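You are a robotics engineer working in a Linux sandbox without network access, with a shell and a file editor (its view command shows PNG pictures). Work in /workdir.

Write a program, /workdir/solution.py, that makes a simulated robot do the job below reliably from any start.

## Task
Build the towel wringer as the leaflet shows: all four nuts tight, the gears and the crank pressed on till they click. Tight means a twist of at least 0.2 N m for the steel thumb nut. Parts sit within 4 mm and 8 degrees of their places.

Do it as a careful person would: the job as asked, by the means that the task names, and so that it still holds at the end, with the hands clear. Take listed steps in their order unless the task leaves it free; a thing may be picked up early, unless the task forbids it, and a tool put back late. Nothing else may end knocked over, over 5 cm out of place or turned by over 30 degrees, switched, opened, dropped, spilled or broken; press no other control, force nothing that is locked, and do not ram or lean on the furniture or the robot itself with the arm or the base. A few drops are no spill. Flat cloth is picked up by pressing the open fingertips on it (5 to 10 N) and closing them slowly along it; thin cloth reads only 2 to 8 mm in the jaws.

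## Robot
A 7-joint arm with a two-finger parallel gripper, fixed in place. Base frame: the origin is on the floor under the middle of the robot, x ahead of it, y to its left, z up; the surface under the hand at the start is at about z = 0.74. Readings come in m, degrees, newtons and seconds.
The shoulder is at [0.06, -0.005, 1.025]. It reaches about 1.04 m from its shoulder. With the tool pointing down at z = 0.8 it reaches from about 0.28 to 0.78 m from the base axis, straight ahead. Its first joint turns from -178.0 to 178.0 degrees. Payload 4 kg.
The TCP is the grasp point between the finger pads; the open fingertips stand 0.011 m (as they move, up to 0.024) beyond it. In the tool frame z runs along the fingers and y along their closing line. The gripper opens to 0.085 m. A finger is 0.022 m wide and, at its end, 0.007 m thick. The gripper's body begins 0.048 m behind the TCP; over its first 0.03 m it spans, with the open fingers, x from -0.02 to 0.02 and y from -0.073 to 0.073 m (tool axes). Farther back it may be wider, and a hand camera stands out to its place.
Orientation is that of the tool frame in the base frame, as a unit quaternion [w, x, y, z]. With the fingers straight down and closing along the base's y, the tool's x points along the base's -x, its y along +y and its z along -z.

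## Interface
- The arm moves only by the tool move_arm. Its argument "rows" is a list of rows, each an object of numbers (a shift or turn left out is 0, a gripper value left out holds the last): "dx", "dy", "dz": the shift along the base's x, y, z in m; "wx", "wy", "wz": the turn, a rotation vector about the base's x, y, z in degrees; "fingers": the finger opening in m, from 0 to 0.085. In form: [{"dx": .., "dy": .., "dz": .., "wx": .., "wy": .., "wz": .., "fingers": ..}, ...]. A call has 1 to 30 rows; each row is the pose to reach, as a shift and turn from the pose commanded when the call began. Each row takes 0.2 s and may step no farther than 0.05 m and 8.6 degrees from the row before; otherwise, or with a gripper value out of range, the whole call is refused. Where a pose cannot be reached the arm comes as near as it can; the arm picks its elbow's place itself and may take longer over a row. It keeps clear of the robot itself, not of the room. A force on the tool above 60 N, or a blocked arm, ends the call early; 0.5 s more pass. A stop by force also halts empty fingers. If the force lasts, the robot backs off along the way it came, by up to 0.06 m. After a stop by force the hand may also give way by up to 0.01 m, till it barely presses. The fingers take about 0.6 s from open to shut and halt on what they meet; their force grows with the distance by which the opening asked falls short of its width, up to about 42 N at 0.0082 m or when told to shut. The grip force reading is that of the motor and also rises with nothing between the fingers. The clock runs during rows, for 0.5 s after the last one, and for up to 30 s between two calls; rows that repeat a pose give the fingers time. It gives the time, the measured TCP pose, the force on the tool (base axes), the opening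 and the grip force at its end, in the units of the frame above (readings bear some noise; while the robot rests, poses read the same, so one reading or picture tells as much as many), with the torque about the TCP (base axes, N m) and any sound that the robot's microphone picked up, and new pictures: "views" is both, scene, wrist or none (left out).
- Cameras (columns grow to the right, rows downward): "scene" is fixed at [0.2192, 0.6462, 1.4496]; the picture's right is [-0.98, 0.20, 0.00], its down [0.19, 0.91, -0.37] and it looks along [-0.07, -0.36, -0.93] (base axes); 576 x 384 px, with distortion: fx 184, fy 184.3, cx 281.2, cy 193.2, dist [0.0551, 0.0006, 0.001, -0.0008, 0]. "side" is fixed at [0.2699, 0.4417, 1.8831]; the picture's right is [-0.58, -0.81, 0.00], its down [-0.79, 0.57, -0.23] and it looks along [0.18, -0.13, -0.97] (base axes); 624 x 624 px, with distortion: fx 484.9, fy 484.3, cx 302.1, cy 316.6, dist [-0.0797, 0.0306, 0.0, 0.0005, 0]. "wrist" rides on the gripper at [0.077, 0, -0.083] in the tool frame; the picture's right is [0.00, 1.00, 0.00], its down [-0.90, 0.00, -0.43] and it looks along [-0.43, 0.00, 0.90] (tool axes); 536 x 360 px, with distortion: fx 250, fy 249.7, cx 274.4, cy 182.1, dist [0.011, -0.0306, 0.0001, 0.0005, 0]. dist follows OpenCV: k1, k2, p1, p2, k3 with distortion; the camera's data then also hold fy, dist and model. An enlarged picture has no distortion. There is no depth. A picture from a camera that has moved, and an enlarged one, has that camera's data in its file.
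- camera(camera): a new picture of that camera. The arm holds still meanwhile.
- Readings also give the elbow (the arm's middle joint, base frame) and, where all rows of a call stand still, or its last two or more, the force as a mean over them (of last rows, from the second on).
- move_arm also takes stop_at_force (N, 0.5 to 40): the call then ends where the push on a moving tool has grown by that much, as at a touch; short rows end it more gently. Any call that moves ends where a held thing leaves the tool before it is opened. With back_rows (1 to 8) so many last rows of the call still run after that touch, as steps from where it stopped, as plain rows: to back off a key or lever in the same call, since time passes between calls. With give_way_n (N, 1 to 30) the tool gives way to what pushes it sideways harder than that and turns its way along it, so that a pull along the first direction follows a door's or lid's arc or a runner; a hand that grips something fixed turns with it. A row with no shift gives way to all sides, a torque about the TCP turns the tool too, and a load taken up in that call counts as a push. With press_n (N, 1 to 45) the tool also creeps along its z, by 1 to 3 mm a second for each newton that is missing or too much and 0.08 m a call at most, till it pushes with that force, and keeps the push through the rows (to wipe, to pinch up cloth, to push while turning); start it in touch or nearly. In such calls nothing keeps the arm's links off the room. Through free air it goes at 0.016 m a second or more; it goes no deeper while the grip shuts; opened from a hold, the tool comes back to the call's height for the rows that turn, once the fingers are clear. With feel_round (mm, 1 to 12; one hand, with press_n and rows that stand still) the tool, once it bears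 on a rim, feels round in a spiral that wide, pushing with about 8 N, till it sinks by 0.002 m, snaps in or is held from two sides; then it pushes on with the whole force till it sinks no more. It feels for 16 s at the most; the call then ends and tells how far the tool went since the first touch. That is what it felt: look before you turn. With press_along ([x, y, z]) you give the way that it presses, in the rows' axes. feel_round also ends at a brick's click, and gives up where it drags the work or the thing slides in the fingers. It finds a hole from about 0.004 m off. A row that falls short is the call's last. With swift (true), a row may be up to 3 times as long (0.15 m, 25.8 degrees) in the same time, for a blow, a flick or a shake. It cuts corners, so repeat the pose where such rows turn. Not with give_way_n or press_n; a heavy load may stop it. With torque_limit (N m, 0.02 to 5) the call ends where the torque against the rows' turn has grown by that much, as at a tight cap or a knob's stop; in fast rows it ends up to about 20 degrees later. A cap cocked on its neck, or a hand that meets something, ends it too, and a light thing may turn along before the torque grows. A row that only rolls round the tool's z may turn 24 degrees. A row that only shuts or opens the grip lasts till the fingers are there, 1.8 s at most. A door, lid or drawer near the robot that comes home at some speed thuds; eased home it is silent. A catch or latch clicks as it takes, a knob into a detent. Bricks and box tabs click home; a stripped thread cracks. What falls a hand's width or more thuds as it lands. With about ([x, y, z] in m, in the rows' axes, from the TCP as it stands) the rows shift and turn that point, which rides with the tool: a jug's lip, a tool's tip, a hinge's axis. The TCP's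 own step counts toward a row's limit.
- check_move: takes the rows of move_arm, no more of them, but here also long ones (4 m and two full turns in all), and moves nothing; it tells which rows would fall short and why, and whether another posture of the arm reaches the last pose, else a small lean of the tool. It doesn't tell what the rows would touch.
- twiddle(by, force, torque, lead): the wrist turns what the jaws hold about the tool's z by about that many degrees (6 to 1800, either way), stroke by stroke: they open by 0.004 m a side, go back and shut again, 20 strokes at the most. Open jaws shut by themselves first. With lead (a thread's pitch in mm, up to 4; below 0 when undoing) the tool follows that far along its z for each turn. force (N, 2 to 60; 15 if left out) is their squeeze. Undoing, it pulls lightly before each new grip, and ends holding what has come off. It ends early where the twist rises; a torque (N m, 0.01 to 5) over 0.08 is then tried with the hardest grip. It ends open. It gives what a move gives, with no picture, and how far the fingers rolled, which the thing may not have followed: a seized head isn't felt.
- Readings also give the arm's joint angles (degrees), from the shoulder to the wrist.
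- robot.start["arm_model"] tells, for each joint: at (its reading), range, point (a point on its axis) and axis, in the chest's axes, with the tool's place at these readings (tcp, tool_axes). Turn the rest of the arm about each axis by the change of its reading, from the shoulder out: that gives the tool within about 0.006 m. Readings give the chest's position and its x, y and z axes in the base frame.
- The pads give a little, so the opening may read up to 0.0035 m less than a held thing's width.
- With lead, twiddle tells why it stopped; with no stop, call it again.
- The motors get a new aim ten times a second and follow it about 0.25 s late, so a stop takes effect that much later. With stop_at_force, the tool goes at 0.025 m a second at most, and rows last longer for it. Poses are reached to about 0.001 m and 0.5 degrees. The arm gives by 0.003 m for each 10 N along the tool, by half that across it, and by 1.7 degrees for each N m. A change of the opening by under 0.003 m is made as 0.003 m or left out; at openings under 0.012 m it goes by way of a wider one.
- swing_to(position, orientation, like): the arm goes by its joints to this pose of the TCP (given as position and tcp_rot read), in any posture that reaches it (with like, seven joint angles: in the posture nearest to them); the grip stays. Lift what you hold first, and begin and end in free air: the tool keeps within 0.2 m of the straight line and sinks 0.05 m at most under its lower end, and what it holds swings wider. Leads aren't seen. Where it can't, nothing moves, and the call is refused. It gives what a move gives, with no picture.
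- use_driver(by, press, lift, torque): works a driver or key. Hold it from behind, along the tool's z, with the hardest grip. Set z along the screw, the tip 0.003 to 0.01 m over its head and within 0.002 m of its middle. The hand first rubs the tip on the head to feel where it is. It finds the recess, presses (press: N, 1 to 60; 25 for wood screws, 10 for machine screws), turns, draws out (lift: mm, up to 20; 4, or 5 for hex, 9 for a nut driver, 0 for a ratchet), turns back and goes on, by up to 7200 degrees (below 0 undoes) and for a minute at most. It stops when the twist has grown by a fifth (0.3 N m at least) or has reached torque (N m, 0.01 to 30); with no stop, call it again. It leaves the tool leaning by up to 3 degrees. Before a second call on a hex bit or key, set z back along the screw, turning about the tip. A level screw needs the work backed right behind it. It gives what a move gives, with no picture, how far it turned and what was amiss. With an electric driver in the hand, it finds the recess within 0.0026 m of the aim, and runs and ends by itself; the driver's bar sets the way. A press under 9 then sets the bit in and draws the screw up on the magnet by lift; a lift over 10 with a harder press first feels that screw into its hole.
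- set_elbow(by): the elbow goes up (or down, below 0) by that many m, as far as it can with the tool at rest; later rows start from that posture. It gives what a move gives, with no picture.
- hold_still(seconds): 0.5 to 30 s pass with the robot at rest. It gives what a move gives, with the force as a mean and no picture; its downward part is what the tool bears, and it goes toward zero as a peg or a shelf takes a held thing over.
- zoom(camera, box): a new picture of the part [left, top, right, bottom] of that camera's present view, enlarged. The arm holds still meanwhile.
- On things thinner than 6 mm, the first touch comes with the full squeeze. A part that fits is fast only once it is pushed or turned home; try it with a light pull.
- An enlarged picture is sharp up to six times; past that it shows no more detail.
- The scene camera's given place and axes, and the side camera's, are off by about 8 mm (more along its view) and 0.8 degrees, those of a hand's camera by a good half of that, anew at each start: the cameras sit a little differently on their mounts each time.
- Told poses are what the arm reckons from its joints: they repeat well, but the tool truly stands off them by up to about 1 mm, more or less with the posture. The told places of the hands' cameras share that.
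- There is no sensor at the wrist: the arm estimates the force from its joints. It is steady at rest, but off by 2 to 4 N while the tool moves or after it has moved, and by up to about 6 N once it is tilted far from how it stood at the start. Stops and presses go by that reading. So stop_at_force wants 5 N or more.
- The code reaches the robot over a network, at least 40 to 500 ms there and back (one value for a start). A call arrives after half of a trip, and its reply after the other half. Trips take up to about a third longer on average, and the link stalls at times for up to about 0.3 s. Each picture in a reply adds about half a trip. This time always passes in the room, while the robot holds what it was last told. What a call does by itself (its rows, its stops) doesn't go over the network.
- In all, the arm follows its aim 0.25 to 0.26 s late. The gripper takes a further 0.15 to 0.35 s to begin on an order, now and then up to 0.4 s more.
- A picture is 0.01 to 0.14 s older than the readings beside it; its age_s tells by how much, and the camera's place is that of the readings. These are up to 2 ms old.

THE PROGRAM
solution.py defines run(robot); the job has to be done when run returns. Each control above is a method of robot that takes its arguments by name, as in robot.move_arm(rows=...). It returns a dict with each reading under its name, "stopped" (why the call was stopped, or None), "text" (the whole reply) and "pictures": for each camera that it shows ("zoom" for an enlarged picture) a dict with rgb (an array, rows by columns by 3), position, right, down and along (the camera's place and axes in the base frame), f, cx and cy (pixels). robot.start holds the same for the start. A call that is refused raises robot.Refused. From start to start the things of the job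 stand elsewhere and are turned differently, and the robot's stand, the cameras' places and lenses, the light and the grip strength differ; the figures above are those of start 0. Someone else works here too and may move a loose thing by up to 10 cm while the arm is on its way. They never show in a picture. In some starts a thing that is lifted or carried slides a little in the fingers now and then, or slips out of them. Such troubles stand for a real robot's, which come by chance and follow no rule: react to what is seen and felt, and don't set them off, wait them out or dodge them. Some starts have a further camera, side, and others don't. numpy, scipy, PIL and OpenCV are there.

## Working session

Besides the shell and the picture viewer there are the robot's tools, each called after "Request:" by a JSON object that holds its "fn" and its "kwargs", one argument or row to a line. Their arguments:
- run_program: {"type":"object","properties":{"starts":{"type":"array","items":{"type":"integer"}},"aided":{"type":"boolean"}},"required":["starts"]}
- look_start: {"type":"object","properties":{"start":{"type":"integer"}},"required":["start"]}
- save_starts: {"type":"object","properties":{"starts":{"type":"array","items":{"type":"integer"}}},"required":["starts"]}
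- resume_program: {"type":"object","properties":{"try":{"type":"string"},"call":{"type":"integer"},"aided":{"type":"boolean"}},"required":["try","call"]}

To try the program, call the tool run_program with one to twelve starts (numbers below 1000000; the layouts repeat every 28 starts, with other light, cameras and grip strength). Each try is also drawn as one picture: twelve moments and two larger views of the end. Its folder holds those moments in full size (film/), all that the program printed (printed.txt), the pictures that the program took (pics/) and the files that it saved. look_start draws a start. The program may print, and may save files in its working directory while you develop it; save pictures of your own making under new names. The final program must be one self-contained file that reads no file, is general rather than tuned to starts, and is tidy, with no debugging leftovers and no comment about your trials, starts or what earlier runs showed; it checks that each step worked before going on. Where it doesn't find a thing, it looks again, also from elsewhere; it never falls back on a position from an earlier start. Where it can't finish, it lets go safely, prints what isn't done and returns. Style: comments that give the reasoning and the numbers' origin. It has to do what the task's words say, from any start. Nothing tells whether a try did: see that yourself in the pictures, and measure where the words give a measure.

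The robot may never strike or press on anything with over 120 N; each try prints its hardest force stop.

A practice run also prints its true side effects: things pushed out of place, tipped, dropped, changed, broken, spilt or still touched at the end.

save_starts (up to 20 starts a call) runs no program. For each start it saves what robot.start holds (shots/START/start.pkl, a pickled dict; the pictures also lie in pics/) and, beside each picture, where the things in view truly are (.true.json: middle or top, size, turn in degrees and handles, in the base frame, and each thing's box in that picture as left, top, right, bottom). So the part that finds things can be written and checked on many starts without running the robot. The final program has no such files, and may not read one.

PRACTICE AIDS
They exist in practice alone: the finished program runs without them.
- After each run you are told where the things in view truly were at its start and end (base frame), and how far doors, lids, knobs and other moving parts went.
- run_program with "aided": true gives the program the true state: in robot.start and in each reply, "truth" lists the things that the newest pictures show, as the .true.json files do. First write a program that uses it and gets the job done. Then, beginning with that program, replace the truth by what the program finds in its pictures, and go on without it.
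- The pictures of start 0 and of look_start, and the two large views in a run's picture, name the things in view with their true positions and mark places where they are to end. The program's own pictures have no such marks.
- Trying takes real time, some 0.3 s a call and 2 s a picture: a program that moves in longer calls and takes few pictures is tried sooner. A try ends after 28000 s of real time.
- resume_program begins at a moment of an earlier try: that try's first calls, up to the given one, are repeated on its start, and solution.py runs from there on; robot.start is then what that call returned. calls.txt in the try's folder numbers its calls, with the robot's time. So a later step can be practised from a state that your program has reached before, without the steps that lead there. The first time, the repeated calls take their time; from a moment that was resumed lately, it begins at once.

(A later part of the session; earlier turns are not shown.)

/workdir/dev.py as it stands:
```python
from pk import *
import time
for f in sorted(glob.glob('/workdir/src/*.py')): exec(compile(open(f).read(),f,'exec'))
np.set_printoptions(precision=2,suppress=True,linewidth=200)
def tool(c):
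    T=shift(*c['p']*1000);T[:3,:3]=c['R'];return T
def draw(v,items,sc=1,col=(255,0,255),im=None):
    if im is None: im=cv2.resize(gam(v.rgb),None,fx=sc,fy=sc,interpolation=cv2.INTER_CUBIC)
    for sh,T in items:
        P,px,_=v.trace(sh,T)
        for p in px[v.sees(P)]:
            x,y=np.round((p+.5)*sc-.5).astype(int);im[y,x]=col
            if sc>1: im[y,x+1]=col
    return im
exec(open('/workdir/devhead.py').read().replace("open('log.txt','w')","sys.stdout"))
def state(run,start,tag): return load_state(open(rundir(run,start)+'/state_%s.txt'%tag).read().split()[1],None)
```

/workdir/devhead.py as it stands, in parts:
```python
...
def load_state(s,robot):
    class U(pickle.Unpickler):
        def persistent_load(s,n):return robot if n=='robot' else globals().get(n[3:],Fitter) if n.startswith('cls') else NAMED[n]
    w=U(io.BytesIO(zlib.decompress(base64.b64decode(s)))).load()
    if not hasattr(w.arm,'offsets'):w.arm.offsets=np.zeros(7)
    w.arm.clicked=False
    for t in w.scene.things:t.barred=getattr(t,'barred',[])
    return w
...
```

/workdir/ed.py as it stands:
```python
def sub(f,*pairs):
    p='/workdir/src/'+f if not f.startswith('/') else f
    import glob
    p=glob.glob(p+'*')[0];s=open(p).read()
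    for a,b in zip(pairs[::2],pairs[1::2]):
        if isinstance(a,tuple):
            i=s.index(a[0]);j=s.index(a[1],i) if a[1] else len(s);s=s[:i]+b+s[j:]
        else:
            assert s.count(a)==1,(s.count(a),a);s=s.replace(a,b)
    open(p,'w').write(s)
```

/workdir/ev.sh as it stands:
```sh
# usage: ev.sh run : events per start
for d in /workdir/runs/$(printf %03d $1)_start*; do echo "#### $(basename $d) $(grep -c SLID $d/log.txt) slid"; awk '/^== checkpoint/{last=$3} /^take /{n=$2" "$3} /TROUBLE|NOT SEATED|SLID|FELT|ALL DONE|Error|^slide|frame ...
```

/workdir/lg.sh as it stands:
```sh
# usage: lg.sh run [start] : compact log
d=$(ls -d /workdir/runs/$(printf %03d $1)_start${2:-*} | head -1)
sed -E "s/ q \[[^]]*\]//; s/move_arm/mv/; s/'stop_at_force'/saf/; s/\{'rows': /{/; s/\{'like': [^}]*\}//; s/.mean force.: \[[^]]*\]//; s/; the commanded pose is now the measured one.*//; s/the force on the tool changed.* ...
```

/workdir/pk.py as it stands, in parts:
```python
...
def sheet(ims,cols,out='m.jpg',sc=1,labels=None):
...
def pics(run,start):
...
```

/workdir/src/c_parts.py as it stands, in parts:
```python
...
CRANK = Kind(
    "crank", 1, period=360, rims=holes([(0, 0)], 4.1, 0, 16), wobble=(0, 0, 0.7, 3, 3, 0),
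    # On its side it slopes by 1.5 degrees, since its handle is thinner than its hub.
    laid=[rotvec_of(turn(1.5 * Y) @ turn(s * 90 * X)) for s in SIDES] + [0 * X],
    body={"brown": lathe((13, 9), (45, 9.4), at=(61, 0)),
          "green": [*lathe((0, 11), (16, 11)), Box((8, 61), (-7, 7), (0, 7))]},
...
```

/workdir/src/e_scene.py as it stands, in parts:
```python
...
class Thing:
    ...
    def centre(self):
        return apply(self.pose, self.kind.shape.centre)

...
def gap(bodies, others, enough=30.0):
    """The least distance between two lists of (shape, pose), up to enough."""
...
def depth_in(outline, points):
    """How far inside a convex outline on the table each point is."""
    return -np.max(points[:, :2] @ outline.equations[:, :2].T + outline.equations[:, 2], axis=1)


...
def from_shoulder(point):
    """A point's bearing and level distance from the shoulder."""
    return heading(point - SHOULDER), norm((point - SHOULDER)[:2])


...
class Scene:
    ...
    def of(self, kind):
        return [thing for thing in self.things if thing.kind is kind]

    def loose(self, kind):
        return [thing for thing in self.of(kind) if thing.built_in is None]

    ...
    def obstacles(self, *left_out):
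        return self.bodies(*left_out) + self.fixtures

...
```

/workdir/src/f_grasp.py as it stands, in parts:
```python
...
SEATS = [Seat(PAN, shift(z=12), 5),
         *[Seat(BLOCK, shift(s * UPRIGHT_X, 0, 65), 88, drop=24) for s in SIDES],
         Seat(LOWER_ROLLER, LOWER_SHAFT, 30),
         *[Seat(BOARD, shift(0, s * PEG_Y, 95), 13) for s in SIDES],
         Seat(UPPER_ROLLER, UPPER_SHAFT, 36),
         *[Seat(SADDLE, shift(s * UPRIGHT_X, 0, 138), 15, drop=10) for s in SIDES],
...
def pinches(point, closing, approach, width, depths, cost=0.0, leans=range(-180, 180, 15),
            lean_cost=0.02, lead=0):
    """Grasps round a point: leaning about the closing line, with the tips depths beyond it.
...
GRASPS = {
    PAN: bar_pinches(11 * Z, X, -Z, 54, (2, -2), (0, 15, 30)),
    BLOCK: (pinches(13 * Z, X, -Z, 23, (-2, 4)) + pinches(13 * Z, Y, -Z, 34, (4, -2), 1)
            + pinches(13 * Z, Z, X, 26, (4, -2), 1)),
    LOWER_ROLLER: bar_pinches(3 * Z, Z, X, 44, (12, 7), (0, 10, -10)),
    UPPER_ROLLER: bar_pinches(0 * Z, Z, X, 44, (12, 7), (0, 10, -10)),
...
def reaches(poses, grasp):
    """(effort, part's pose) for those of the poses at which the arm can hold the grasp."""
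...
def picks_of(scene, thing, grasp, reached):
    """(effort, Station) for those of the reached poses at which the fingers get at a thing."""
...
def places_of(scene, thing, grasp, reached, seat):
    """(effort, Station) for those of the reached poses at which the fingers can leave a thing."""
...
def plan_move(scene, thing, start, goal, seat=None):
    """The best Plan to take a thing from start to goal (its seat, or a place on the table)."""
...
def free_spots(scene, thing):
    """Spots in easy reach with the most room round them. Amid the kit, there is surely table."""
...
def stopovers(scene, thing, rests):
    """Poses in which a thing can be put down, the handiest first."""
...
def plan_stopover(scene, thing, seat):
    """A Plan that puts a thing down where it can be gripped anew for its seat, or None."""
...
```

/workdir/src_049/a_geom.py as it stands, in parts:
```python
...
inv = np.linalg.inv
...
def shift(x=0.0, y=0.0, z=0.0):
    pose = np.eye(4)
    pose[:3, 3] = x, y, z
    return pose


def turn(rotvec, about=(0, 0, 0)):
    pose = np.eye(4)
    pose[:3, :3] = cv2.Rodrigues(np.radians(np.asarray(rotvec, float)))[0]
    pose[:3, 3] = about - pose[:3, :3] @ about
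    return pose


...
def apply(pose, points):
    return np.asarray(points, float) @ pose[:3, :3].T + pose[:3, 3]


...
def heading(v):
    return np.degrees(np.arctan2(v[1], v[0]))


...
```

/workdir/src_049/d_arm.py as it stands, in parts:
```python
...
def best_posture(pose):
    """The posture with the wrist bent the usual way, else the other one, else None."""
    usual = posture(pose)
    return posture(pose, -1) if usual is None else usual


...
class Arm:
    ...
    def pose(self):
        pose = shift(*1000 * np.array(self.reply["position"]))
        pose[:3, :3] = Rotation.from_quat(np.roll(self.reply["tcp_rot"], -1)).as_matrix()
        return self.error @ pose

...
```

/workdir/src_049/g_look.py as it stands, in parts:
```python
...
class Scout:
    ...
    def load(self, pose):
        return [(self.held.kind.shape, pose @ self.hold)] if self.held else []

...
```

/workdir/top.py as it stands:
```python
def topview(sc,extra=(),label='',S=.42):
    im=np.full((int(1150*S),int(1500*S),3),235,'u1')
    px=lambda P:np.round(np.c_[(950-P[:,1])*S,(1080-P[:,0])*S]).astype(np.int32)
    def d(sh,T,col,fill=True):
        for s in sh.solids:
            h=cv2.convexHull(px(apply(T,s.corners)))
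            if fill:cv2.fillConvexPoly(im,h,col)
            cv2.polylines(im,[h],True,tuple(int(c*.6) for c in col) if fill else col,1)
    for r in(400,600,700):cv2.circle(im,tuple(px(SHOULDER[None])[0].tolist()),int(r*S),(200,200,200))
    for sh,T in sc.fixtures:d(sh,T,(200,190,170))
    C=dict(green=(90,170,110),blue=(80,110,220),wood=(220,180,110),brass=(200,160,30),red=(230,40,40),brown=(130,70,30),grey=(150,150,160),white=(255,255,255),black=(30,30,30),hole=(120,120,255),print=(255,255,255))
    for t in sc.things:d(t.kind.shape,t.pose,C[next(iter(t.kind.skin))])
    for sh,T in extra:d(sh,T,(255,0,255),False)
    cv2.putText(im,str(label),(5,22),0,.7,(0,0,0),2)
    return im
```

```bash
cd /workdir; sh ev.sh 60 | grep -v FELT | cut -c1-130; grep -h '^pan at' runs/060*/log.txt | tr '\n' ' '; echo; cat d1.txt d2.txt | cut -c1-200
```

```text
#### 060_start164 1 slid
  205 >s0 (drip pan) slide [-58.08 29.1 0. ] [ 0. 0. -15.] []
  230 >s0 (drip pan) frame again [ 8.22 -0.76 0. ] [-0. 0. 0.26] 0.5998821227484769
  309 >s1 (bearing block) SLID
  383 >s1 (bearing block) TROUBLE it does not go in
  387 >s1 (bearing block) #228 swing_to REFUSED
  1267 >s16 (gear 2.6) #809 swing_to REFUSED
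  1378 >s18 (crank 2.3) ALL DONE
#### 060_start165 0 slid
  232 >handy (bearing block) TROUBLE it was no longer where it had been seen
  396 >s3 (feed board) #229 move_arm LEFT THE TOOL
  397 >s3 (feed board) TROUBLE a LEFT THE TOOL
  592 >s6 (pressure saddle) #347 move_arm LEFT THE TOOL THUD
  593 >s6 (pressure saddle) TROUBLE a LEFT THE TOOL
  673 >s7 (pressure saddle) #395 swing_to REFUSED
  836 >s10 (bridge 1.3) #492 move_arm LEFT THE TOOL
  837 >s10 (bridge 1.3) TROUBLE a LEFT THE TOOL
  1074 >s13 (thumb nut) #659 swing_to LEFT THE TOOL
  1075 >s13 (thumb nut) TROUBLE a LEFT THE TOOL
  1604 >s16 (gear 2.5) #975 swing_to REFUSED
  1690 >s17 (crank 1.8) #1028 swing_to LEFT THE TOOL
  1691 >s17 (crank 1.8) TROUBLE a LEFT THE TOOL
  1758 >s17 (crank 1.5) #1070 swing_to REFUSED
  1789 >s18 (crank 1.5) ALL DONE
#### 060_start166 0 slid
  1090 >s15 (gear 1.9) #696 swing_to REFUSED
  1140 >s16 (gear 2.7) #726 swing_to REFUSED
  1191 >s17 (crank 9.1) #757 swing_to REFUSED
  1224 >s17 (crank 1.8) #779 swing_to REFUSED
  1255 >s18 (crank 1.8) ALL DONE
#### 060_start167 0 slid
  1175 >s17 (crank 4.8) #748 swing_to REFUSED
  1239 >s18 (crank 1.5) ALL DONE
#### 060_start168 4 slid
  175 >survey (drip pan) TROUBLE it was no longer where it had been seen
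  272 >handy (bearing block) SLID
  315 >s1 (bearing block) #187 move_arm LEFT THE TOOL
  316 >s1 (bearing block) TROUBLE a LEFT THE TOOL
  458 >s3 (feed board) SLID
  1188 >s16 (gear 2.4) #759 swing_to REFUSED
  1234 >s17 (crank 4.6) SLID
  1237 >s17 (crank 4.6) #787 swing_to LEFT THE TOOL
  1238 >s17 (crank 4.6) TROUBLE a LEFT THE TOOL
  1277 >s17 (crank 5.0) #811 swing_to REFUSED
  1309 >s17 (crank 1.9) #832 move_arm LEFT THE TOOL
  1310 >s17 (crank 1.9) TROUBLE a LEFT THE TOOL
  1351 >s17 (crank 1.9) SLID
  1377 >s18 (crank 1.9) ALL DONE
#### 060_start169 0 slid
  202 >s0 (drip pan) slide [-33.91 1.3 0. ] [ 0. 0. 15.] []
  226 >s0 (drip pan) frame again [-1.51 -0.39 0. ] [0. 0. 0.16] 0.645945362332653
  689 >s9 (spring 1.3) #412 swing_to REFUSED
  1256 >s18 (crank 1.8) ALL DONE
#### 060_start170 3 slid
  205 >s0 (drip pan) slide [-14.67 -17.27 0. ] [ 0. 0. 10.] []
  228 >s0 (drip pan) frame again [-0.43 -0.77 0. ] [-0. 0. 0.19] 0.6560029636748451
  307 >s1 (bearing block) #187 move_arm LEFT THE TOOL THUD
  308 >s1 (bearing block) TROUBLE a LEFT THE TOOL
  763 >s10 (bridge 1.8) SLID
  804 >s11 (thumb nut) #481 swing_to LEFT THE TOOL THUD
  805 >s11 (thumb nut) TROUBLE a LEFT THE TOOL
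  1036 >s13 (thumb nut) SLID
  1309 >s16 (gear 2.2) #840 swing_to REFUSED
  1356 >s17 (crank 2.9) SLID
  1447 >s18 (crank 1.7) ALL DONE
#### 060_start171 2 slid
  215 >s0 (drip pan) slide [-72.24 96.63 0. ] [ 0. 0. -20.] []
  241 >s0 (drip pan) frame again [11.27 -9.32 0. ] [0. 0. 0.93] 0.5235315592298545
  348 >s1 (bearing block) SLID
  702 >s8 (spring 0.1) TROUBLE it was no longer where it had been seen
  817 >s10 (bridge 1.4) SLID
  1214 >s15 (gear 2.2) #776 swing_to REFUSED
  1265 >s16 (gear 2.3) #806 move_arm LEFT THE TOOL
  1266 >s16 (gear 2.3) TROUBLE a LEFT THE TOOL
  1382 >s17 (crank 4.0) #877 move_arm LEFT THE TOOL
  1384 >s17 (crank 4.0) TROUBLE a LEFT THE TOOL
  1451 >s18 (crank 4.4) ALL DONE
#### 060_start172 3 slid
  200 >s0 (drip pan) slide [-101.16 -16.91 0. ] [ 0. 0. -10.] ['thumb nut']
  227 >s0 (thumb nut) TROUBLE it was no longer where it had been seen
  228 >s0 (thumb nut) slide [-101.16 -16.91 0. ] [ 0. 0. -10.] ['thumb nut']
  259 >s0 (thumb nut) slide [-101.16 -16.91 0. ] [ 0. 0. -10.] []
  284 >s0 (thumb nut) frame again [6.62 2.25 0. ] [-0. -0. -0.26] 0.5798631378075633
  294 >s0 (thumb nut) slide [-18.97 -6.33 0. ] [ 0. 0. -0.] []
  315 >s0 (thumb nut) frame again [-0.58 -1.04 0. ] [-0. -0. 0.21] 0.6075784044598858
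  405 >s1 (bearing block) SLID
  691 >s7 (pressure saddle) SLID
  729 >s8 (spring 0.2) #444 swing_to LEFT THE TOOL THUD
  730 >s8 (spring 0.2) TROUBLE a LEFT THE TOOL
  813 >s8 (spring 1.1) #490 swing_to REFUSED
  872 >s9 (spring 3.3) TROUBLE it was no longer where it had been seen
  983 >s11 (thumb nut) #589 move_arm LEFT THE TOOL
  984 >s11 (thumb nut) TROUBLE a LEFT THE TOOL
  1122 >s12 (thumb nut) #686 swing_to LEFT THE TOOL THUD
  1123 >s12 (thumb nut) TROUBLE a LEFT THE TOOL
  1447 >s14 (thumb nut) SLID
  1653 >s17 (gear 2.2) TROUBLE the hand can't get a fitting grip on it
  1665 >s17 (gear 2.2) TROUBLE the hand can't get a fitting grip on it
  1677 >s17 (gear 2.2) TROUBLE the hand can't get a fitting grip on it
  1689 >s17 (gear 2.2) TROUBLE the hand can't get a fitting grip on it
  1701 >s17 (gear 2.2) TROUBLE the hand can't get a fitting grip on it
  1713 >s17 (gear 2.2) TROUBLE the hand can't get a fitting grip on it
  1725 >s17 (gear 2.2) TROUBLE the hand can't get a fitting grip on it
  1737 >s17 (gear 2.2) TROUBLE the hand can't get a fitting grip on it
#### 060_start173 3 slid
  175 > () #99 swing_to REFUSED
  177 > () #101 swing_to REFUSED
  179 > () #103 swing_to REFUSED
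  181 > () #105 swing_to REFUSED
  183 > () #107 swing_to REFUSED
  217 > () missing ['thumb nut']
  286 >s0 (drip pan) slide [-21.36 -7.56 0. ] [ 0. 0. 10.] []
  309 >s0 (drip pan) frame again [-0.12 -1.4 0. ] [-0. 0. -0.03] 0.6123775044751524
  394 >s1 (bearing block) SLID
  494 >s3 (feed board) SLID
  543 >s4 (feed board) SLID
  649 >s6 (pressure saddle) TROUBLE it was no longer where it had been seen
  1395 >s18 (crank 1.3) ALL DONE
#### 060_start174 0 slid
  13 > () #11 swing_to REFUSED
  200 >s0 (drip pan) slide [ -27.83 -164.26 0. ] [ 0. 0. 50.] ['spring', 'thumb nut', 'thumb nut']
  229 >s0 (spring 0.2) slide [ -27.83 -164.26 0. ] [ 0. 0. 50.] ['thumb nut', 'thumb nut']
  255 >s0 (thumb nut) slide [ -27.83 -164.26 0. ] [ 0. 0. 50.] ['thumb nut']
  281 >s0 (thumb nut) slide [ -27.83 -164.26 0. ] [ 0. 0. 50.] []
  298 >s0 (thumb nut) #182 move_arm LEFT THE TOOL
  305 >s0 (thumb nut) frame again [23.4 18.84 0. ] [-0. -0. -0.56] 0.5397739363030183
  316 >s0 (thumb nut) slide [ 69.27 -81.01 0. ] [ 0. 0. 55.] []
  330 >s0 (thumb nut) #207 move_arm LEFT THE TOOL
  337 >s0 (thumb nut) frame again [-18.16 -16.33 0. ] [-0. -0. 0.14] 0.5947959133392099
  347 >s0 (thumb nut) slide [61.53 16.38 0. ] [ 0. 0. 25.] []
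  369 >s0 (thumb nut) frame again [ 4.11 -14.94 0. ] [-0. -0. 0.95] 0.5808130285070954
  1456 >s18 (crank 1.4) ALL DONE
#### 060_start175 2 slid
  200 >s0 (drip pan) slide [-22.09 4.59 0. ] [0. 0. 5.] []
  223 >s0 (drip pan) frame again [-0.1 -1.91 0. ] [-0. 0. 0.15] 0.6296426900214158
  308 >s1 (bearing block) TROUBLE it was no longer where it had been seen
  508 >s4 (feed board) SLID
  523 >s4 (feed board) SLID
  1202 >s16 (gear 1.9) #775 swing_to REFUSED
  1277 >s17 (crank 2.5) #821 move_arm LEFT THE TOOL
  1279 >s17 (crank 2.5) TROUBLE a LEFT THE TOOL
  1345 >s18 (crank 2.5) ALL DONE
pan at [4.63 8.48] pan at [4.26 7.7 ] pan at [3.88 7.92] pan at [4.72 8.  ] pan at [3.21 7.66] pan at [4.56 7.97] pan at [4.26 7.87] pan at [3.42 7.92] pan at [3.28 6.94] pan at [4.36 8.07] pan at [3.42 7.36] pan at [4.2  7.99] 
0 0.2 calls 935 cpu 1132 ['== s11'] 27 ['TROUBLE a move through free air ended early (left the tool)', 'GAVEUP thumb nut']
2 0.2 calls 1370 cpu 860 ['== s18'] 32 ok
4 0.2 calls 963 cpu 1860 ['== s12'] 41 ['TROUBLE a move through free air ended early (left the tool)', 'GAVEUP thumb nut']
6 0.12 calls 1058 cpu 204 ['== s18'] 20 ok
8 0.2 calls 1053 cpu 432 ['== s18'] 16 ok
1 0.12 calls 1168 cpu 1895 ['== s18'] 24 ok
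3 0.2 calls 832 cpu 298 ['== s11'] 30 ['TROUBLE a move through free air ended early (touch)', 'GAVEUP thumb nut']
7 0.2 calls 1139 cpu 1633 ['== s18'] 36 ok
9 0.12 calls 946 cpu 398 ['== s18'] 14 ok
11 0.06 calls 727 cpu 140 ['== s18'] 6 ok
13 0.2 calls 1098 cpu 132 ['== s18'] 24 ok
```

```bash
cd /workdir && ps aux | grep -c fuzz; pkill -f fuzz.py; W=150 sh lg.sh 60 172 | grep -E 'crank|^lie' | head -20; cat > t.py <<'EOF'
exec(open('dev.py').read());exec(open('top.py').read())
w=state(60,172,'s17');sc=w.scene;t=sc.of(CRANK)[0]
print(t.pose,inv(sc.frame.pose)@t.pose)
P=pics(60,172)
sheet([topview(sc,[],S=.7)]+[P[i]['rgb'] for i in (-1,-2,-3,-4)],3)
EOF
python t.py
```

```text
3
candidate crank 0.56 [ 369. -487.38 750.19]
close_up crank [ 329.5 -476.09 751.56] [-0.41 -0.43 0.6 ] [-0.96 1.4 0.27] 0.62 0.93
lie [0.68 0.68 0.68 0.68 0.68 0.68 0.68 0.68] 0.6301476317918017 [ -0. 0. 1. 739.97]
lie [0.48 0.47 0.43 0.43 0.43 0.43 0.43 0.43] 0.4293691962912595 [ -1. 0. -0. 748.67]
lie [0.51 0.45 0.45 0.44 0.44 0.43 0.43 0.43] 0.5108525796949109 [ -1. 0. -0. 748.67]
lie [0.35 0.28 0.26 0.25 0.25 0.23 0.17] 0.34869570494966085 [ 0.04 0.22 0.97 766.89]
lie [0.24 0.22 0.19] 0.21764295813394235 [ -0.93 0.22 0.29 775.45]
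lie [0.48 0.25 0.25 0.24 0.24 0.23 0.22 0.22] 0.48175681270565746 [ -1. -0.02 -0.02 770.96]
lie [0.52 0.44 0.41 0.27 0.27] 0.517783459146493 [ -1. -0.01 -0.03 771.32]
lie [0.52 0.5 0.49 0.45 0.45 0.45 0.45 0.45] 0.5167205146138689 [ -1. -0. 0. 748.67]
lie [0.52 0.49 0.49 0.44 0.44 0.44 0.43 0.43] 0.5202003133629608 [ -1. 0. 0. 748.67]
lie [0.21 0.2 0.17 0.16 0.15 0.14 0.14 0.13] 0.20495793891678216 [ -1. 0. 0. 752.37]
lie [0.62 0.62 0.62 0.62 0.62 0.62 0.62 0.62] 0.41685120114907176 [ 0. 0. -1. 754.97]
lie [0.58 0.58 0.58 0.58 0.58 0.58 0.58 0.58] 0.3721830896773714 [ 0. -0. -1. 754.97]
candidate crank 0.60 [ 369.2 -487.63 750.19]
close_up crank [ 330.03 -476.02 751.02] [-0.02 0.06 0.05] [-1.05 0.35 -0.19] 0.65 0.95
close_up crank [ 330.21 -476.3 750.95] [ 0.18 -0.28 -0.07] [-0.3 0.05 0.07] 0.63 0.95
lie [0.63 0.58 0.31 0.21 0.2 0.19 0.18 0.18] 0.5759709575067654 [ -0.04 1. 0.02 750.84]
candidate crank 0.64 [ 369.11 -487.74 750.19]
close_up crank [ 329.98 -475.97 750.94] [ 0.05 0.32 -0.02] [-1.04 0.14 -0.36] 0.66 0.96
[[   0.89    0.05    0.45  329.5 ]
 [   0.45    0.03   -0.89 -476.09]
 [  -0.06    1.      0.    751.56]
 [   0.      0.      0.      1.  ]] [[ -0.99  -0.05  -0.13 290.13]
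 [ -0.13  -0.01   0.99 118.36]
 [ -0.06   1.     0.    11.59]
 [  0.     0.     0.     1.  ]]
```

View /workdir/m.jpg

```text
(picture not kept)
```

```bash
cd /workdir && cat > t.py <<'EOF'
exec(open('dev.py').read());exec(open('top.py').read())
w=state(60,172,'s17');sc=w.scene;t=sc.of(CRANK)[0];seat=SEATS[18];goal=sc.frame.pose@seat.pose
print(np.array(free_spots(sc,t))[:,:2].round().tolist())
for g in GRASPS[CRANK]:
    if g.point[0]: continue
    r=reaches([goal],g)
    if r: print(g.pose[:3,2],g.pose[:3,1],g.cost,round(r[0][0],1),best_posture(goal@g.pose).round(),next(places_of(sc,t,g,r,seat),[None])[0])
for S in stopovers(sc,t,[CRANK.rests[2]]):
    q=plan_move(sc,t,S,goal,seat)
    if q: print(S[:2,3].round(),heading(S[:,0]).round(),round(q.cost,1))
EOF
python t.py
```

```text
[[255.0, -482.0], [232.0, -427.0], [239.0, -552.0], [290.0, -398.0], [320.0, -450.0]]
[0.5  0.   0.87] [0. 1. 0.] 1.2 1.4 [-19.  75.   0.  44.  35. 111.  35.] None
[0.5  0.   0.87] [0. 1. 0.] 1.7 1.5 [-19.  75.   0.  43.  35. 111.  35.] None
[0.5  0.   0.87] [0. 1. 0.] 2.2 1.5 [-18.  76.   0.  42.  35. 112.  36.] None
[0.71 0.   0.71] [0. 1. 0.] 1.2 0.6 [-22.  63.   0.  59.  28.  94.  34.] None
[0.71 0.   0.71] [0. 1. 0.] 1.7 0.6 [-21.  63.   0.  59.  28.  95.  34.] None
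[0.71 0.   0.71] [0. 1. 0.] 2.2 0.6 [-21.  63.   0.  58.  28.  95.  34.] None
[0.87 0.   0.5 ] [0. 1. 0.] 1.2 0.2 [-26.  52.   0.  72.  21.  78.  37.] None
[0.87 0.   0.5 ] [0. 1. 0.] 1.7 0.2 [-26.  52.   0.  72.  21.  78.  37.] None
[0.87 0.   0.5 ] [0. 1. 0.] 2.2 0.2 [-26.  52.   0.  72.  21.  79.  37.] None
[0.97 0.   0.26] [0. 1. 0.] 1.2 0.1 [-32.  44.   0.  84.  13.  62.  44.] None
[0.97 0.   0.26] [0. 1. 0.] 1.7 0.1 [-32.  43.   0.  84.  13.  63.  44.] None
[0.97 0.   0.26] [0. 1. 0.] 2.2 0.1 [-32.  43.   0.  84.  13.  63.  44.] None
[ 1.  0. -0.] [0. 1. 0.] 1.2 0.0 [-40.  37.   0.  94.   0.  49.  59.] None
[ 1.  0. -0.] [0. 1. 0.] 1.7 0.0 [-40.  37.   0.  94.   0.  49.  59.] None
[ 1.  0. -0.] [0. 1. 0.] 2.2 0.0 [-40.  37.   0.  94.   0.  49.  59.] None
[ 0.97  0.   -0.26] [0. 1. 0.] 1.2 0.1 [-49.  35.   0. 103. -23.  39.  86.] None
[ 0.97  0.   -0.26] [0. 1. 0.] 1.7 0.1 [-49.  35.   0. 103. -22.  39.  86.] 0.13041798783868475
[ 0.97  0.   -0.26] [0. 1. 0.] 2.2 0.1 [-49.  34.   0. 103. -22.  40.  86.] 0.12984192002122963
[ 0.87  0.   -0.5 ] [0. 1. 0.] 1.2 0.4 [-59.  37.   0. 109. -50.  39. 120.] 0.3665746527869227
[ 0.87  0.   -0.5 ] [0. 1. 0.] 1.7 0.4 [-59.  37.   0. 109. -50.  40. 120.] 0.36578927754894885
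[ 0.87  0.   -0.5 ] [0. 1. 0.] 2.2 0.4 [-59.  36.   0. 109. -50.  40. 119.] 0.3646350035617443
[ 0.71  0.   -0.71] [0. 1. 0.] 0.9 0.9 [-68.  43.   0. 112. -69.  49. 146.] 0.8860250546538797
[ 0.71  0.   -0.71] [0. 1. 0.] 1.4 0.9 [-68.  43.   0. 112. -68.  49. 146.] 0.8841544318961674
[ 0.71  0.   -0.71] [0. 1. 0.] 1.9 0.9 [-69.  43.   0. 112. -68.  50. 145.] 0.8814595203520539
[ 0.5   0.   -0.87] [0. 1. 0.] 0.6 1.6 [-75.  52.   0. 111. -76.  63. 162.] 1.625972654566639
[ 0.5   0.   -0.87] [0. 1. 0.] 1.1 1.6 [-76.  52.   0. 111. -76.  63. 161.] 1.6253937897764077
[ 0.5   0.   -0.87] [0. 1. 0.] 1.6 1.6 [-76.  52.   0. 111. -76.  63. 161.] 1.62469305544098
[ 0.26  0.   -0.97] [ 0. -1.  0.] 0.3 1.2 [-80.  63.   0. 108. -78.  77.  -9.] 1.2154818782943484
[ 0.26  0.   -0.97] [ 0. -1.  0.] 0.8 1.2 [-80.  63.   0. 108. -78.  77.  -9.] 1.223064558110084
[ 0.26  0.   -0.97] [ 0. -1.  0.] 1.3 1.2 [-81.  63.   0. 108. -78.  77. -10.] 1.2347319397878396
[ 0.5   0.   -0.87] [ 0. -1.  0.] 0.6 0.9 [-75.  52.   0. 111. -76.  63. -18.] 0.8598600460836112
[ 0.5   0.   -0.87] [ 0. -1.  0.] 1.1 0.9 [-76.  52.   0. 111. -76.  63. -19.] 0.8645084274406334
[ 0.5   0.   -0.87] [ 0. -1.  0.] 1.6 0.9 [-76.  52.   0. 111. -76.  63. -19.] 0.8716386180574438
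[ 0.71  0.   -0.71] [ 0. -1.  0.] 0.9 0.5 [-68.  43.   0. 112. -69.  49. -34.] 0.5459533212171572
[ 0.71  0.   -0.71] [ 0. -1.  0.] 1.4 0.5 [-68.  43.   0. 112. -68.  49. -34.] 0.5478149801805525
[ 0.71  0.   -0.71] [ 0. -1.  0.] 1.9 0.6 [-69.  43.   0. 112. -68.  50. -35.] 0.550643487626133
[ 0.87  0.   -0.5 ] [ 0. -1.  0.] 1.2 0.3 [-59.  37.   0. 109. -50.  39. -60.] 0.29621312562004465
[ 0.87  0.   -0.5 ] [ 0. -1.  0.] 1.7 0.3 [-59.  37.   0. 109. -50.  40. -60.] 0.2964759359650828
[ 0.87  0.   -0.5 ] [ 0. -1.  0.] 2.2 0.3 [-59.  36.   0. 109. -50.  40. -61.] 0.2968535086291857
[ 0.97  0.   -0.26] [ 0. -1.  0.] 1.2 0.1 [-49.  35.   0. 103. -23.  39. -94.] None
[ 0.97  0.   -0.26] [ 0. -1.  0.] 1.7 0.1 [-49.  35.   0. 103. -22.  39. -94.] None
[ 0.97  0.   -0.26] [ 0. -1.  0.] 2.2 0.1 [-49.  34.   0. 103. -22.  40. -94.] None
[ 1.  0. -0.] [ 0. -1.  0.] 1.2 0.1 [ -40.   37.    0.   94.    0.   49. -121.] None
[ 1.  0. -0.] [ 0. -1.  0.] 1.7 0.1 [ -40.   37.    0.   94.    0.   49. -121.] None
[ 1.  0. -0.] [ 0. -1.  0.] 2.2 0.1 [ -40.   37.    0.   94.    0.   49. -121.] None
[0.97 0.   0.26] [ 0. -1.  0.] 1.2 0.3 [ -32.   44.    0.   84.   13.   62. -136.] None
[0.97 0.   0.26] [ 0. -1.  0.] 1.7 0.3 [ -32.   43.    0.   84.   13.   63. -136.] None
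[0.97 0.   0.26] [ 0. -1.  0.] 2.2 0.3 [ -32.   43.    0.   84.   13.   63. -136.] None
[0.87 0.   0.5 ] [ 0. -1.  0.] 1.2 0.5 [ -26.   52.    0.   72.   21.   78. -143.] None
[0.87 0.   0.5 ] [ 0. -1.  0.] 1.7 0.5 [ -26.   52.    0.   72.   21.   78. -143.] None
[0.87 0.   0.5 ] [ 0. -1.  0.] 2.2 0.5 [ -26.   52.    0.   72.   21.   79. -143.] None
[0.71 0.   0.71] [ 0. -1.  0.] 1.2 0.9 [ -22.   63.    0.   59.   28.   94. -146.] None
[0.71 0.   0.71] [ 0. -1.  0.] 1.7 0.9 [ -21.   63.    0.   59.   28.   95. -146.] None
[0.71 0.   0.71] [ 0. -1.  0.] 2.2 0.9 [ -21.   63.    0.   58.   28.   95. -146.] None
[0.5  0.   0.87] [ 0. -1.  0.] 1.2 1.8 [ -19.   75.    0.   44.   35.  111. -145.] None
[0.5  0.   0.87] [ 0. -1.  0.] 1.7 1.8 [ -19.   75.    0.   43.   35.  111. -145.] None
[0.5  0.   0.87] [ 0. -1.  0.] 2.2 1.8 [ -18.   76.    0.   42.   35.  112. -144.] None
[ 244. -455.] -68.0 3.4
[ 227. -471.] -23.0 1.9
[ 227. -493.] 22.0 1.9
[ 243. -509.] 67.0 2.1
[ 282. -494.] 157.0 2.0
[ 282. -471.] -158.0 1.6
[ 266. -455.] -113.0 1.7
[ 221. -399.] -68.0 4.6
[ 205. -415.] -23.0 2.6
[ 205. -438.] 22.0 2.1
[ 221. -454.] 67.0 2.2
[ 243. -454.] 112.0 3.1
[ 260. -438.] 157.0 2.0
[ 260. -415.] -158.0 1.7
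[ 244. -399.] -113.0 2.3
[ 230. -523.] -72.0 2.4
[ 213. -538.] -27.0 1.9
[ 211. -561.] 18.0 2.0
[ 226. -578.] 63.0 2.2
[ 266. -565.] 153.0 2.0
[ 267. -542.] -162.0 1.6
[ 253. -525.] -117.0 1.6
[ 275. -373.] -60.0 4.5
[ 261. -391.] -15.0 2.4
[ 264. -413.] 30.0 1.9
[ 282. -427.] 75.0 2.1
[ 305. -424.] 120.0 3.0
[ 319. -406.] 165.0 2.0
[ 316. -384.] -150.0 1.7
[ 298. -370.] -105.0 2.3
[ 305. -425.] -60.0 3.3
[ 291. -443.] -15.0 1.8
[ 294. -465.] 30.0 1.8
[ 312. -479.] 75.0 2.0
[ 349. -458.] 165.0 2.0
[ 346. -435.] -150.0 1.6
[ 328. -422.] -105.0 1.7
```

```bash
cd /workdir && cat > t.py <<'EOF'
exec(open('dev.py').read());exec(open('top.py').read())
w=state(60,172,'s17');sc=w.scene;t=sc.of(CRANK)[0];seat=SEATS[18];goal=sc.frame.pose@seat.pose
L=sorted([(q.cost,S) for S in stopovers(sc,t,[CRANK.rests[2]]) for q in [plan_move(sc,t,S,goal,seat)] if q],key=first)
print([(heading(S[:,0])-from_shoulder(S[:3,3])[0]).round() for c,S in L[:12]])
for S in list(stopovers(sc,t,CRANK.rests[:2]))[:16]:
    p=plan_move(sc,t,t.pose,S)
    print(S[2,1].round(),heading(S[:,0]).round(),bool(p),[i for i,(c,l) in enumerate(L) if plan_move(sc,t,S,l)])
EOF
python t.py
```

```text
[np.float64(-93.0), np.float64(-47.0), np.float64(-93.0), np.float64(-93.0), np.float64(-47.0), np.float64(-47.0), np.float64(-94.0), np.float64(-94.0), np.float64(93.0), np.float64(47.0), np.float64(94.0), np.float64(47.0)]
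1.0 -68.0 True []
1.0 -23.0 True [28, 34]
1.0 22.0 True []
1.0 67.0 True [28, 34]
1.0 112.0 True [28, 34]
1.0 157.0 True [9, 11, 12, 14, 17, 18, 19, 22, 23, 24, 26, 27, 28, 29, 30, 31, 33, 34, 36]
1.0 -158.0 True [28, 34]
1.0 -113.0 True [28, 34]
-1.0 -68.0 False [0, 4, 14, 15, 16, 18, 19, 20, 22, 23, 25, 26, 29, 32, 33, 35]
-1.0 -23.0 False [0, 4, 14, 15, 16, 18, 19, 20, 22, 23, 25, 26, 29, 32, 33, 35]
-1.0 22.0 False []
-1.0 67.0 False [18, 20]
-1.0 112.0 False [18, 20]
-1.0 157.0 False [18, 20]
-1.0 -158.0 False [18, 20]
-1.0 -113.0 False [18, 20]
```

```bash
cd /workdir && cat > e.py <<'EOF'
from ed import sub
sub('f_','for cost, last in lasts[:8])','for cost, last in lasts)')
EOF
python e.py; cat > mc.py <<'EOF'
# Monte Carlo of the regrasp planning: python mc.py seatindex trials half
exec(open('dev.py').read())
def log(*a):pass
si,N,half=map(int,sys.argv[1:4]);seat=SEATS[si];kind=seat.kind
D=sorted(glob.glob('runs/060_start*')+glob.glob('runs/048_start*')+glob.glob('runs/050_start*'))[half::2]
for d in D:
  try: w=load_state(open(d+'/state_%s.txt'%('s%d'%(si-1) if si>1 else 'handy')).read().split()[1],None)
  except FileNotFoundError: continue
  sc=w.scene;t=sc.loose(kind)[0];goal=sc.frame.pose@seat.pose;C=t.centre;res=[];t0=time.time()
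  rng=np.random.default_rng(int(d[-3:]))
  for trial in range(N):
    while 1:
        rest=kind.rests[rng.integers(len(kind.rests))]
        t.pose=shift(*(C[:2]+rng.uniform(-100,100,2)),sc.table)@turn(rng.uniform(0,360)*Z)@rest
        if gap([t.body],sc.obstacles(t))>15 and depth_in(sc.extent,t.centre[None])[0]>-30 and abs(apply(inv(sc.frame.pose),t.centre)[:2]/(150,120)).max()>1:break
    P0=t.pose
    for k in range(5):
        if plan_move(sc,t,t.pose,goal,seat): res.append(k);break
        p=plan_stopover(sc,t,seat)
        if not p: res.append('NONE%d'%k);break
        S=p.place.pose;t.pose=shift(*rng.normal(0,(1,1,.5*(kind is CRANK))))@turn(rng.normal(0,(1*(kind is CRANK),1*(kind is CRANK),2)),apply(S,kind.shape.centre))@S
    else: res.append('LOOP')
    if isinstance(res[-1],str): print('   ',d[5:],trial,res[-1],P0[2],np.array(from_shoulder(P0[:3,3])),apply(inv(sc.frame.pose),P0[:3,3]),'gap %.0f'%gap([(kind.shape,P0)],sc.obstacles(t)));pickle.dump(P0,open('dry/mc_%d_%s_%d.pkl'%(si,d[-3:],trial),'wb'))
  print(d[5:],*res,'%.0fs'%(time.time()-t0),flush=True)
EOF
export OMP_NUM_THREADS=1 OPENBLAS_NUM_THREADS=1; (timeout 570 python mc.py 18 6 0 > d1.txt 2>&1 & timeout 570 python mc.py 18 6 1 > d2.txt 2>&1; wait); cat d1.txt d2.txt
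```

```text
048_start152 1 1 1 1 2 1 35s
048_start154 1 1 1 1 1 1 10s
    048_start156 0 NONE0 [ -0.03   1.     0.   751.07] [-21.02 662.49] [-250.74  460.31   11.  ] gap 30
048_start156 NONE0 2 1 1 1 1 61s
048_start158 1 0 0 1 0 0 4s
048_start162 1 1 1 1 0 1 7s
    050_start125 0 NONE0 [ -0.03  -1.     0.   750.97] [ 24.66 828.02] [-24.44 378.47  11.  ] gap 30
    050_start125 1 NONE0 [ -0.03  -1.     0.   750.97] [ 25.83 738.41] [ 14.07 296.    11.  ] gap 30
    050_start125 3 NONE0 [ -0.03   1.     0.   750.97] [ 25.57 903.75] [-79.07 432.66  11.  ] gap 30
050_start125 NONE0 NONE0 2 NONE0 2 1 246s
050_start129 1 1 1 0 1 0 7s
050_start136 1 1 0 0 1 1 7s
050_start138 1 1 1 0 1 1 7s
060_start164 1 1 1 0 0 0 5s
060_start166 0 0 0 1 1 2 21s
060_start168 1 2 1 0 0 1 21s
060_start170 0 1 0 1 1 0 4s
060_start172 1 0 1 1 0 1 9s
060_start174 1 0 0 1 0 1 4s
048_start153 2 1 1 2 1 1 40s
048_start155 1 1 2 0 1 0 19s
048_start157 1 1 0 1 0 0 4s
048_start159 1 1 1 2 0 0 17s
048_start161 0 1 1 1 1 0 6s
048_start163 1 0 0 1 0 1 5s
050_start124 0 0 1 0 1 1 5s
050_start126 2 1 0 0 1 1 12s
050_start128 1 1 1 1 1 1 6s
050_start133 1 0 1 0 0 0 3s
050_start137 1 0 0 0 1 1 5s
050_start139 1 1 1 1 1 0 8s
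060_start165 1 1 1 1 1 1 7s
060_start167 0 1 1 0 0 1 6s
060_start169 0 1 1 1 2 1 20s
060_start171 0 1 1 0 1 1 5s
060_start173 0 1 0 1 1 1 5s
    060_start175 3 NONE0 [ -0.03   1.     0.   751.13] [  9.87 357.82] [ 75.92 213.73  11.  ] gap 30
060_start175 1 2 1 NONE0 1 1 62s
```

```bash
cd /workdir && cat > e.py <<'EOF'
from ed import sub
sub('f_','''    CRANK: (pinches(8 * Z, Y, -Z, 22, (3, 1, -2), lead=8)
''','''    CRANK: (pinches(8 * Z, Y, -Z, 22, (3, 1, -2), lead=8) + pinches(8 * Z, Z, X, 16, (5, 1), 2)
''')
EOF
python e.py; cat > t.py <<'EOF'
exec(open('dev.py').read());exec(open('top.py').read())
ims=[]
for r,s,k in((48,156,0),(60,175,3),(50,125,0),(50,125,1),(50,125,3)):
    w=state(r,s,'s17');sc=w.scene;t=sc.of(CRANK)[0];seat=SEATS[18];goal=sc.frame.pose@seat.pose
    t.pose=pickle.load(open('dry/mc_18_%d_%d.pkl'%(s,k),'rb'));t0=time.time()
    G=[(g.point[0],g.width,*(t.pose@g.pose)[:3,2].round(2)) for g in GRASPS[CRANK] if next(picks_of(sc,t,g,reaches([t.pose],g)),None)]
    print(s,k,np.array(sorted(set(G))).tolist());p=plan_stopover(sc,t,seat);print(p and (p.place.pose[2],p.grasp.width),time.time()-t0)
    ims.append(topview(sc,[],S=.45))
sheet(ims[:3],3)
EOF
python t.py
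```

```text
156 0 [[0.0, 16.0, -0.02, 0.01, -1.0], [0.0, 16.0, 0.21, -0.1, -0.97], [0.0, 16.0, 0.43, -0.2, -0.88], [0.0, 16.0, 0.63, -0.28, -0.73]]
(array([ -0.03,   1.  ,   0.  , 751.07]), 16) 6.49995756149292
175 3 [[0.0, 16.0, -0.1, -0.26, -0.96], [0.0, 16.0, -0.01, -0.02, -1.0], [0.0, 16.0, 0.09, 0.22, -0.97], [0.0, 16.0, 0.18, 0.44, -0.88], [0.0, 16.0, 0.25, 0.64, -0.73]]
(array([ -0.03,   1.  ,   0.  , 751.13]), 16) 10.250101327896118
125 0 [[0.0, 16.0, 0.2, 0.43, -0.88], [0.0, 16.0, 0.29, 0.62, -0.73]]
(array([ -0.03,  -1.  ,   0.  , 750.97]), 16) 18.574366092681885
125 1 [[0.0, 16.0, 0.23, 0.0, -0.97], [0.0, 16.0, 0.48, 0.01, -0.88], [0.0, 16.0, 0.69, 0.01, -0.73]]
(array([ -0.03,  -1.  ,   0.  , 750.97]), 16) 12.12556004524231
125 3 [[0.0, 16.0, 0.41, 0.6, -0.69]]
(array([ -0.03,   1.  ,   0.  , 750.97]), 16) 18.859663248062134
```

```bash
cd /workdir && export OMP_NUM_THREADS=1 OPENBLAS_NUM_THREADS=1; for h in 0 1; do (for s in 18 16 12 9 7 1; do echo seat $s; python mc.py $s 3 $h; done > d$((h+1)).txt 2>&1 &) ; done; sleep 575; cat d1.txt d2.txt | grep -E '^seat|^  |Err'
```

```text
seat 18
seat 16
seat 18
seat 16
```

```bash
cd /workdir && sed -n '150,218p' runs/060_start173/log.txt | grep -vE 'zoom' | sed -E 's/ +/ /g; s/ F \[[^]]*\] w [0-9. ]*/ /' | cut -c1-170
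```

```text
close_up thumb nut [527.17 8.89 740.21] [-0.45 0.22 0. ] [-0. -0. 0.] 0.22 0.96
candidate thumb nut 0.19 [-72.14 213.95 747.71]
route 1 344.1522872119467
 #86 swing_to {'like': [84.12, 14.45, 0.0, 83.91, -9.85, 71.94, 2.73]} t 208.3 [ 57.2 471.8 1085.7] q [81, 14, -4, 84, -8, 72, 1] 
close_up thumb nut [-72.06 213.32 740.21] [ 0.08 -0.63 0. ] [ 0. 0. -0.] 0.21 0.00
candidate thumb nut 0.19 [-72.33 214.15 747.71]
close_up thumb nut [-71.83 213.67 740.21] [ 0.51 -0.48 -0. ] [ 0. -0. -0.] 0.22 0.00
candidate thumb nut 0.16 [447.74 206.67 747.71]
route 1 346.05435082876306
 #89 swing_to {'like': [32.92, 13.89, 0.0, 84.52, 0.13, 70.32, -0.38]} t 212.1 [ 457.1 255.6 1083.9] q [33, 14, 0, 85, 0, 70, 0] 
close_up thumb nut [447.6 206.5 740.21] [-0.15 -0.17 0. ] [ 0. -0. -0.] 0.16 0.74
route 1 344.2514046068245
 #91 swing_to {'like': [-0.26, 15.28, 0.0, 91.55, -0.0, 43.83, 0.0]} t 214.9 [ 623.9 -3. 1070.1] q [0, 16, 0, 91, 0, 44, 0] 
 #92 camera pic 57
route 1 330.54592709247345
 #93 swing_to {'like': [29.74, 15.28, 0.0, 91.55, -0.0, 43.83, -0.0]} t 217.4 [ 548.9 280.5 1069.8] q [29, 15, -1, 92, 1, 44, 0] 
 #94 camera pic 58
 #95 move_arm {'rows': 10} t 220.4 [ 384.8 459.3 1069.8] q [46, 16, -11, 92, 5, 44, -4] 
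 #96 camera pic 59
 #97 move_arm {'rows': 8} t 222.9 [ 207.5 542.7 1068.9] q [60, 16, -20, 91, 9, 44, -7] 
 #98 camera pic 60
route 1 329.8548066536664
 #99 swing_to {'like': [87.74, 13.98, 0.0, 82.34, -0.0, 78.42, -0.0]} REFUSED it found no way there; nothing moved
 #100 swing_to {'like': [73.72, 15.24, -9.8, 86.72, 4.6, 61.31, -3.55]} t 225.1 [ 142.8 499. 1071.7] q [72, 15, -12, 87, 5, 61, -4] 
 #101 swing_to {'like': [87.74, 13.98, 0.0, 82.34, -0.0, 78.42, -0.0]} REFUSED it found no way there; nothing moved
 #102 swing_to {'like': [80.02, 14.64, -5.85, 84.57, 2.7, 69.81, -2.1]} t 226.6 [ 110. 472.3 1079.1] q [79, 15, -7, 85, 3, 70, -2] 
 #103 swing_to {'like': [87.74, 13.98, 0.0, 82.34, -0.0, 78.42, -0.0]} REFUSED it found no way there; nothing moved
 #104 swing_to {'like': [83.32, 14.29, -3.65, 83.47, 1.55, 74.06, -1.25]} t 227.9 [ 93.7 457.8 1084.6] q [80, 15, -8, 83, 3, 74, -2] 
 #105 swing_to {'like': [87.74, 13.98, 0.0, 82.34, -0.0, 78.42, -0.0]} REFUSED it found no way there; nothing moved
 #106 swing_to {'like': [83.77, 14.34, -4.1, 82.67, 1.45, 76.41, -1.15]} t 229.0 [ 86.7 450.3 1087.3] q [80, 14, -9, 83, 3, 76, -2] 
 #107 swing_to {'like': [87.74, 13.98, 0.0, 82.34, -0.0, 78.42, -0.0]} REFUSED it found no way there; nothing moved
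 #108 move_arm {'rows': 5} t 230.8 [ 76.6 442.8 1089.6] q [81, 15, -9, 82, 3, 79, -2] 
 #109 camera pic 61
 #110 move_arm {'rows': 7} t 233.1 [ 241.7 403.9 1090.6] q [67, 14, 2, 82, 0, 79, 0] 
 #111 camera pic 62
 #112 move_arm {'rows': 7} t 235.5 [ 379.9 306. 1090. ] q [52, 14, 11, 82, -3, 79, 3] 
 #113 camera pic 63
 #114 move_arm {'rows': 7} t 237.9 [ 470.9 164.3 1089.6] q [38, 14, 22, 83, -6, 79, 6] 
 #115 camera pic 64
route 1 350.46947821271397
 #116 swing_to {'like': [-0.26, 13.98, 0.0, 82.34, -0.0, 78.42, -0.0]} t 240.7 [ 502.4 -2.3 1091.2] q [0, 14, 1, 82, 0, 79, 1] 
 #117 camera pic 65
candidate thumb nut 0.27 [162.47 515.67 747.71]
 #118 move_arm {'rows': 7} t 246.8 [ 470.8 165.1 1089.1] q [15, 14, -9, 82, 2, 78, -2] 
close_up thumb nut [162.6 516.84 740.21] [0.13 1.16 0. ] [-0. 0. -0.] 0.25 0.63
candidate thumb nut 0.26 [162.67 515.32 747.71]
close_up thumb nut [163.38 516.03 740.21] [ 0.71 0.71 -0. ] [-0. -0. 0.] 0.26 0.62
candidate thumb nut 0.24 [411.49 160.42 747.71]
close_up thumb nut [411.8 159.2 740.21] [ 0.31 -1.22 0. ] [0. 0. 0.] 0.23 0.88
candidate thumb nut 0.19 [242.81 369.85 747.71]
route 1 349.864007744068
 #122 swing_to {'like': [65.74, 14.34, 0.0, 81.71, 0.04, 79.15, -0.13]} t 251.0 [ 241.5 403.4 1091. ] q [64, 14, -2, 82, 1, 79, -1] 
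close_up thumb nut [241.25 368.97 740.21] [-1.56 -0.88 -0. ] [-0. -0. 0.] 0.17 0.91
candidate thumb nut 0.19 [242.87 369.77 747.71]
close_up thumb nut [241.4 369.16 740.21] [-1.47 -0.61 0. ] [-0. -0. -0.] 0.18 0.91
candidate thumb nut 0.18 [-80.25 200.85 747.71]
 #125 move_arm {'rows': 7} t 253.8 [ 77. 443. 1089.9] q [78, 15, -13, 81, 3, 79, -3] 
close_up thumb nut [-81.19 201.31 740.21] [-0.94 0.46 0. ] [-0. -0. -0.] 0.27 0.67
missing ['thumb nut']
== checkpoint survey call 126 real 706
```

```bash
cd /workdir && grep -nE 'thumb nut' runs/060_start173/log.txt | sed -E 's/ +/ /g' | awk -F: '$1<152 || $1>1000' | cut -c1-130 | head -50; grep -B1 -E 'close_up thumb' runs/060_start173/log.txt | grep pic | head -12 | tr '\n' ' '
```

```text
122:candidate thumb nut 0.65 [514.79 -0.36 747.71]
125:close_up thumb nut [515.41 -0.47 740.21] [ 0.62 -0.11 -0. ] [ 0. -0. -0.] 0.77 0.96
126:candidate thumb nut 0.64 [485.86 291.57 747.71]
129:close_up thumb nut [486.37 291.73 740.21] [ 0.51 0.16 -0. ] [ 0. 0. -0.] 0.83 0.98
130:candidate thumb nut 0.60 [438.26 218.98 747.71]
132:close_up thumb nut [438.85 219.05 740.21] [ 0.6 0.07 -0. ] [ 0. -0. -0.] 0.77 0.78
133:candidate thumb nut 0.28 [-78.81 200.38 747.71]
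137:close_up thumb nut [-76.86 199.48 740.21] [ 1.95 -0.9 -0. ] [-0. -0. 0.] 0.24 0.00
138:candidate thumb nut 0.22 [165.12 514.92 747.71]
142:close_up thumb nut [165.23 514.55 740.21] [ 0.11 -0.37 -0. ] [ 0. 0. -0.] 0.17 0.42
143:candidate thumb nut 0.22 [165.13 514.91 747.71]
145:close_up thumb nut [165.03 514.98 740.21] [-0.1 0.07 -0. ] [0. 0. 0.] 0.17 0.35
146:candidate thumb nut 0.20 [527.62 8.67 747.71]
150:close_up thumb nut [527.17 8.89 740.21] [-0.45 0.22 0. ] [-0. -0. 0.] 0.22 0.96
151:candidate thumb nut 0.19 [-72.14 213.95 747.71]
1024:take thumb nut 0.4 [438.85 219.05 747.71] [ 0. 0. 28.41] [ 0. 0. -1.] 14.0 0
1031:close_up thumb nut [439.2 218.65 740.21] [ 0.35 -0.4 -0. ] [ 0. -0. -0.] 0.75 0.87
1036:close_up thumb nut [439.27 218.54 740.21] [ 0.07 -0.11 -0. ] [ 0. -0. 0.] 0.79 0.00
1038:gripped thumb nut 26.0 [-0.36 -0.29 -0.27]
1128:candidate thumb nut 0.50 [600.29 405.63 747.71]
1130:close_up thumb nut [600.4 405.4 740.21] [ 0.11 -0.22 -0. ] [-0. -0. -0.] 0.66 0.98
1133:close_up thumb nut [600.39 405.28 740.21] [-0.01 -0.13 0. ] [-0. -0. -0.] 0.67 0.96
1135:take thumb nut 0.2 [600.39 405.27 747.71] [ 0. 0. 28.41] [ 0. 0. -1.] 14.0 0
1140:close_up thumb nut [600.59 405.45 740.21] [ 0.2 0.18 -0. ] [ 0. -0. 0.] 0.76 0.96
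1145:close_up thumb nut [600.58 405.38 740.21] [-0.01 -0.08 -0. ] [ 0. -0. 0.] 0.72 0.00
1147:gripped thumb nut 24.0 [0.1 0.14 0.93]
  #75 zoom pic 47   #77 zoom pic 48   #78 zoom pic 49   #80 zoom pic 50   #82 zoom pic 51   #83 zoom pic 52   #85 zoom pic 53   #87 zoom pic 54   #88 zoom pic 55   #90 zoom pic 56   #119 zoom pic 66   #120 zoom pic 67 
```

```bash
cd /workdir && sleep 570; cat d1.txt d2.txt | grep -E '^seat|^  |Err'; tail -n 3 d1.txt
```

```text
seat 18
seat 16
seat 18
seat 16
048_start158 0 1 1 385s
048_start162 0 0 0 7s
050_start123 1 0 1 170s
```

```bash
cd /workdir && pkill -f 'mc.py 16'; sleep 560; cat d1.txt d2.txt | grep -E '^seat|^  |Err'; tail -n 8 d1.txt
```

```text
seat 18
seat 16
seat 12
seat 18
seat 16
seat 12
Terminated                 python mc.py $s 3 $h
seat 12
048_start152 0 1 1 35s
048_start154 0 1 2 232s
048_start156 0 0 1 10s
048_start158 1 0 1 38s
048_start162 1 0 2 115s
050_start123 0 1 2 77s
```

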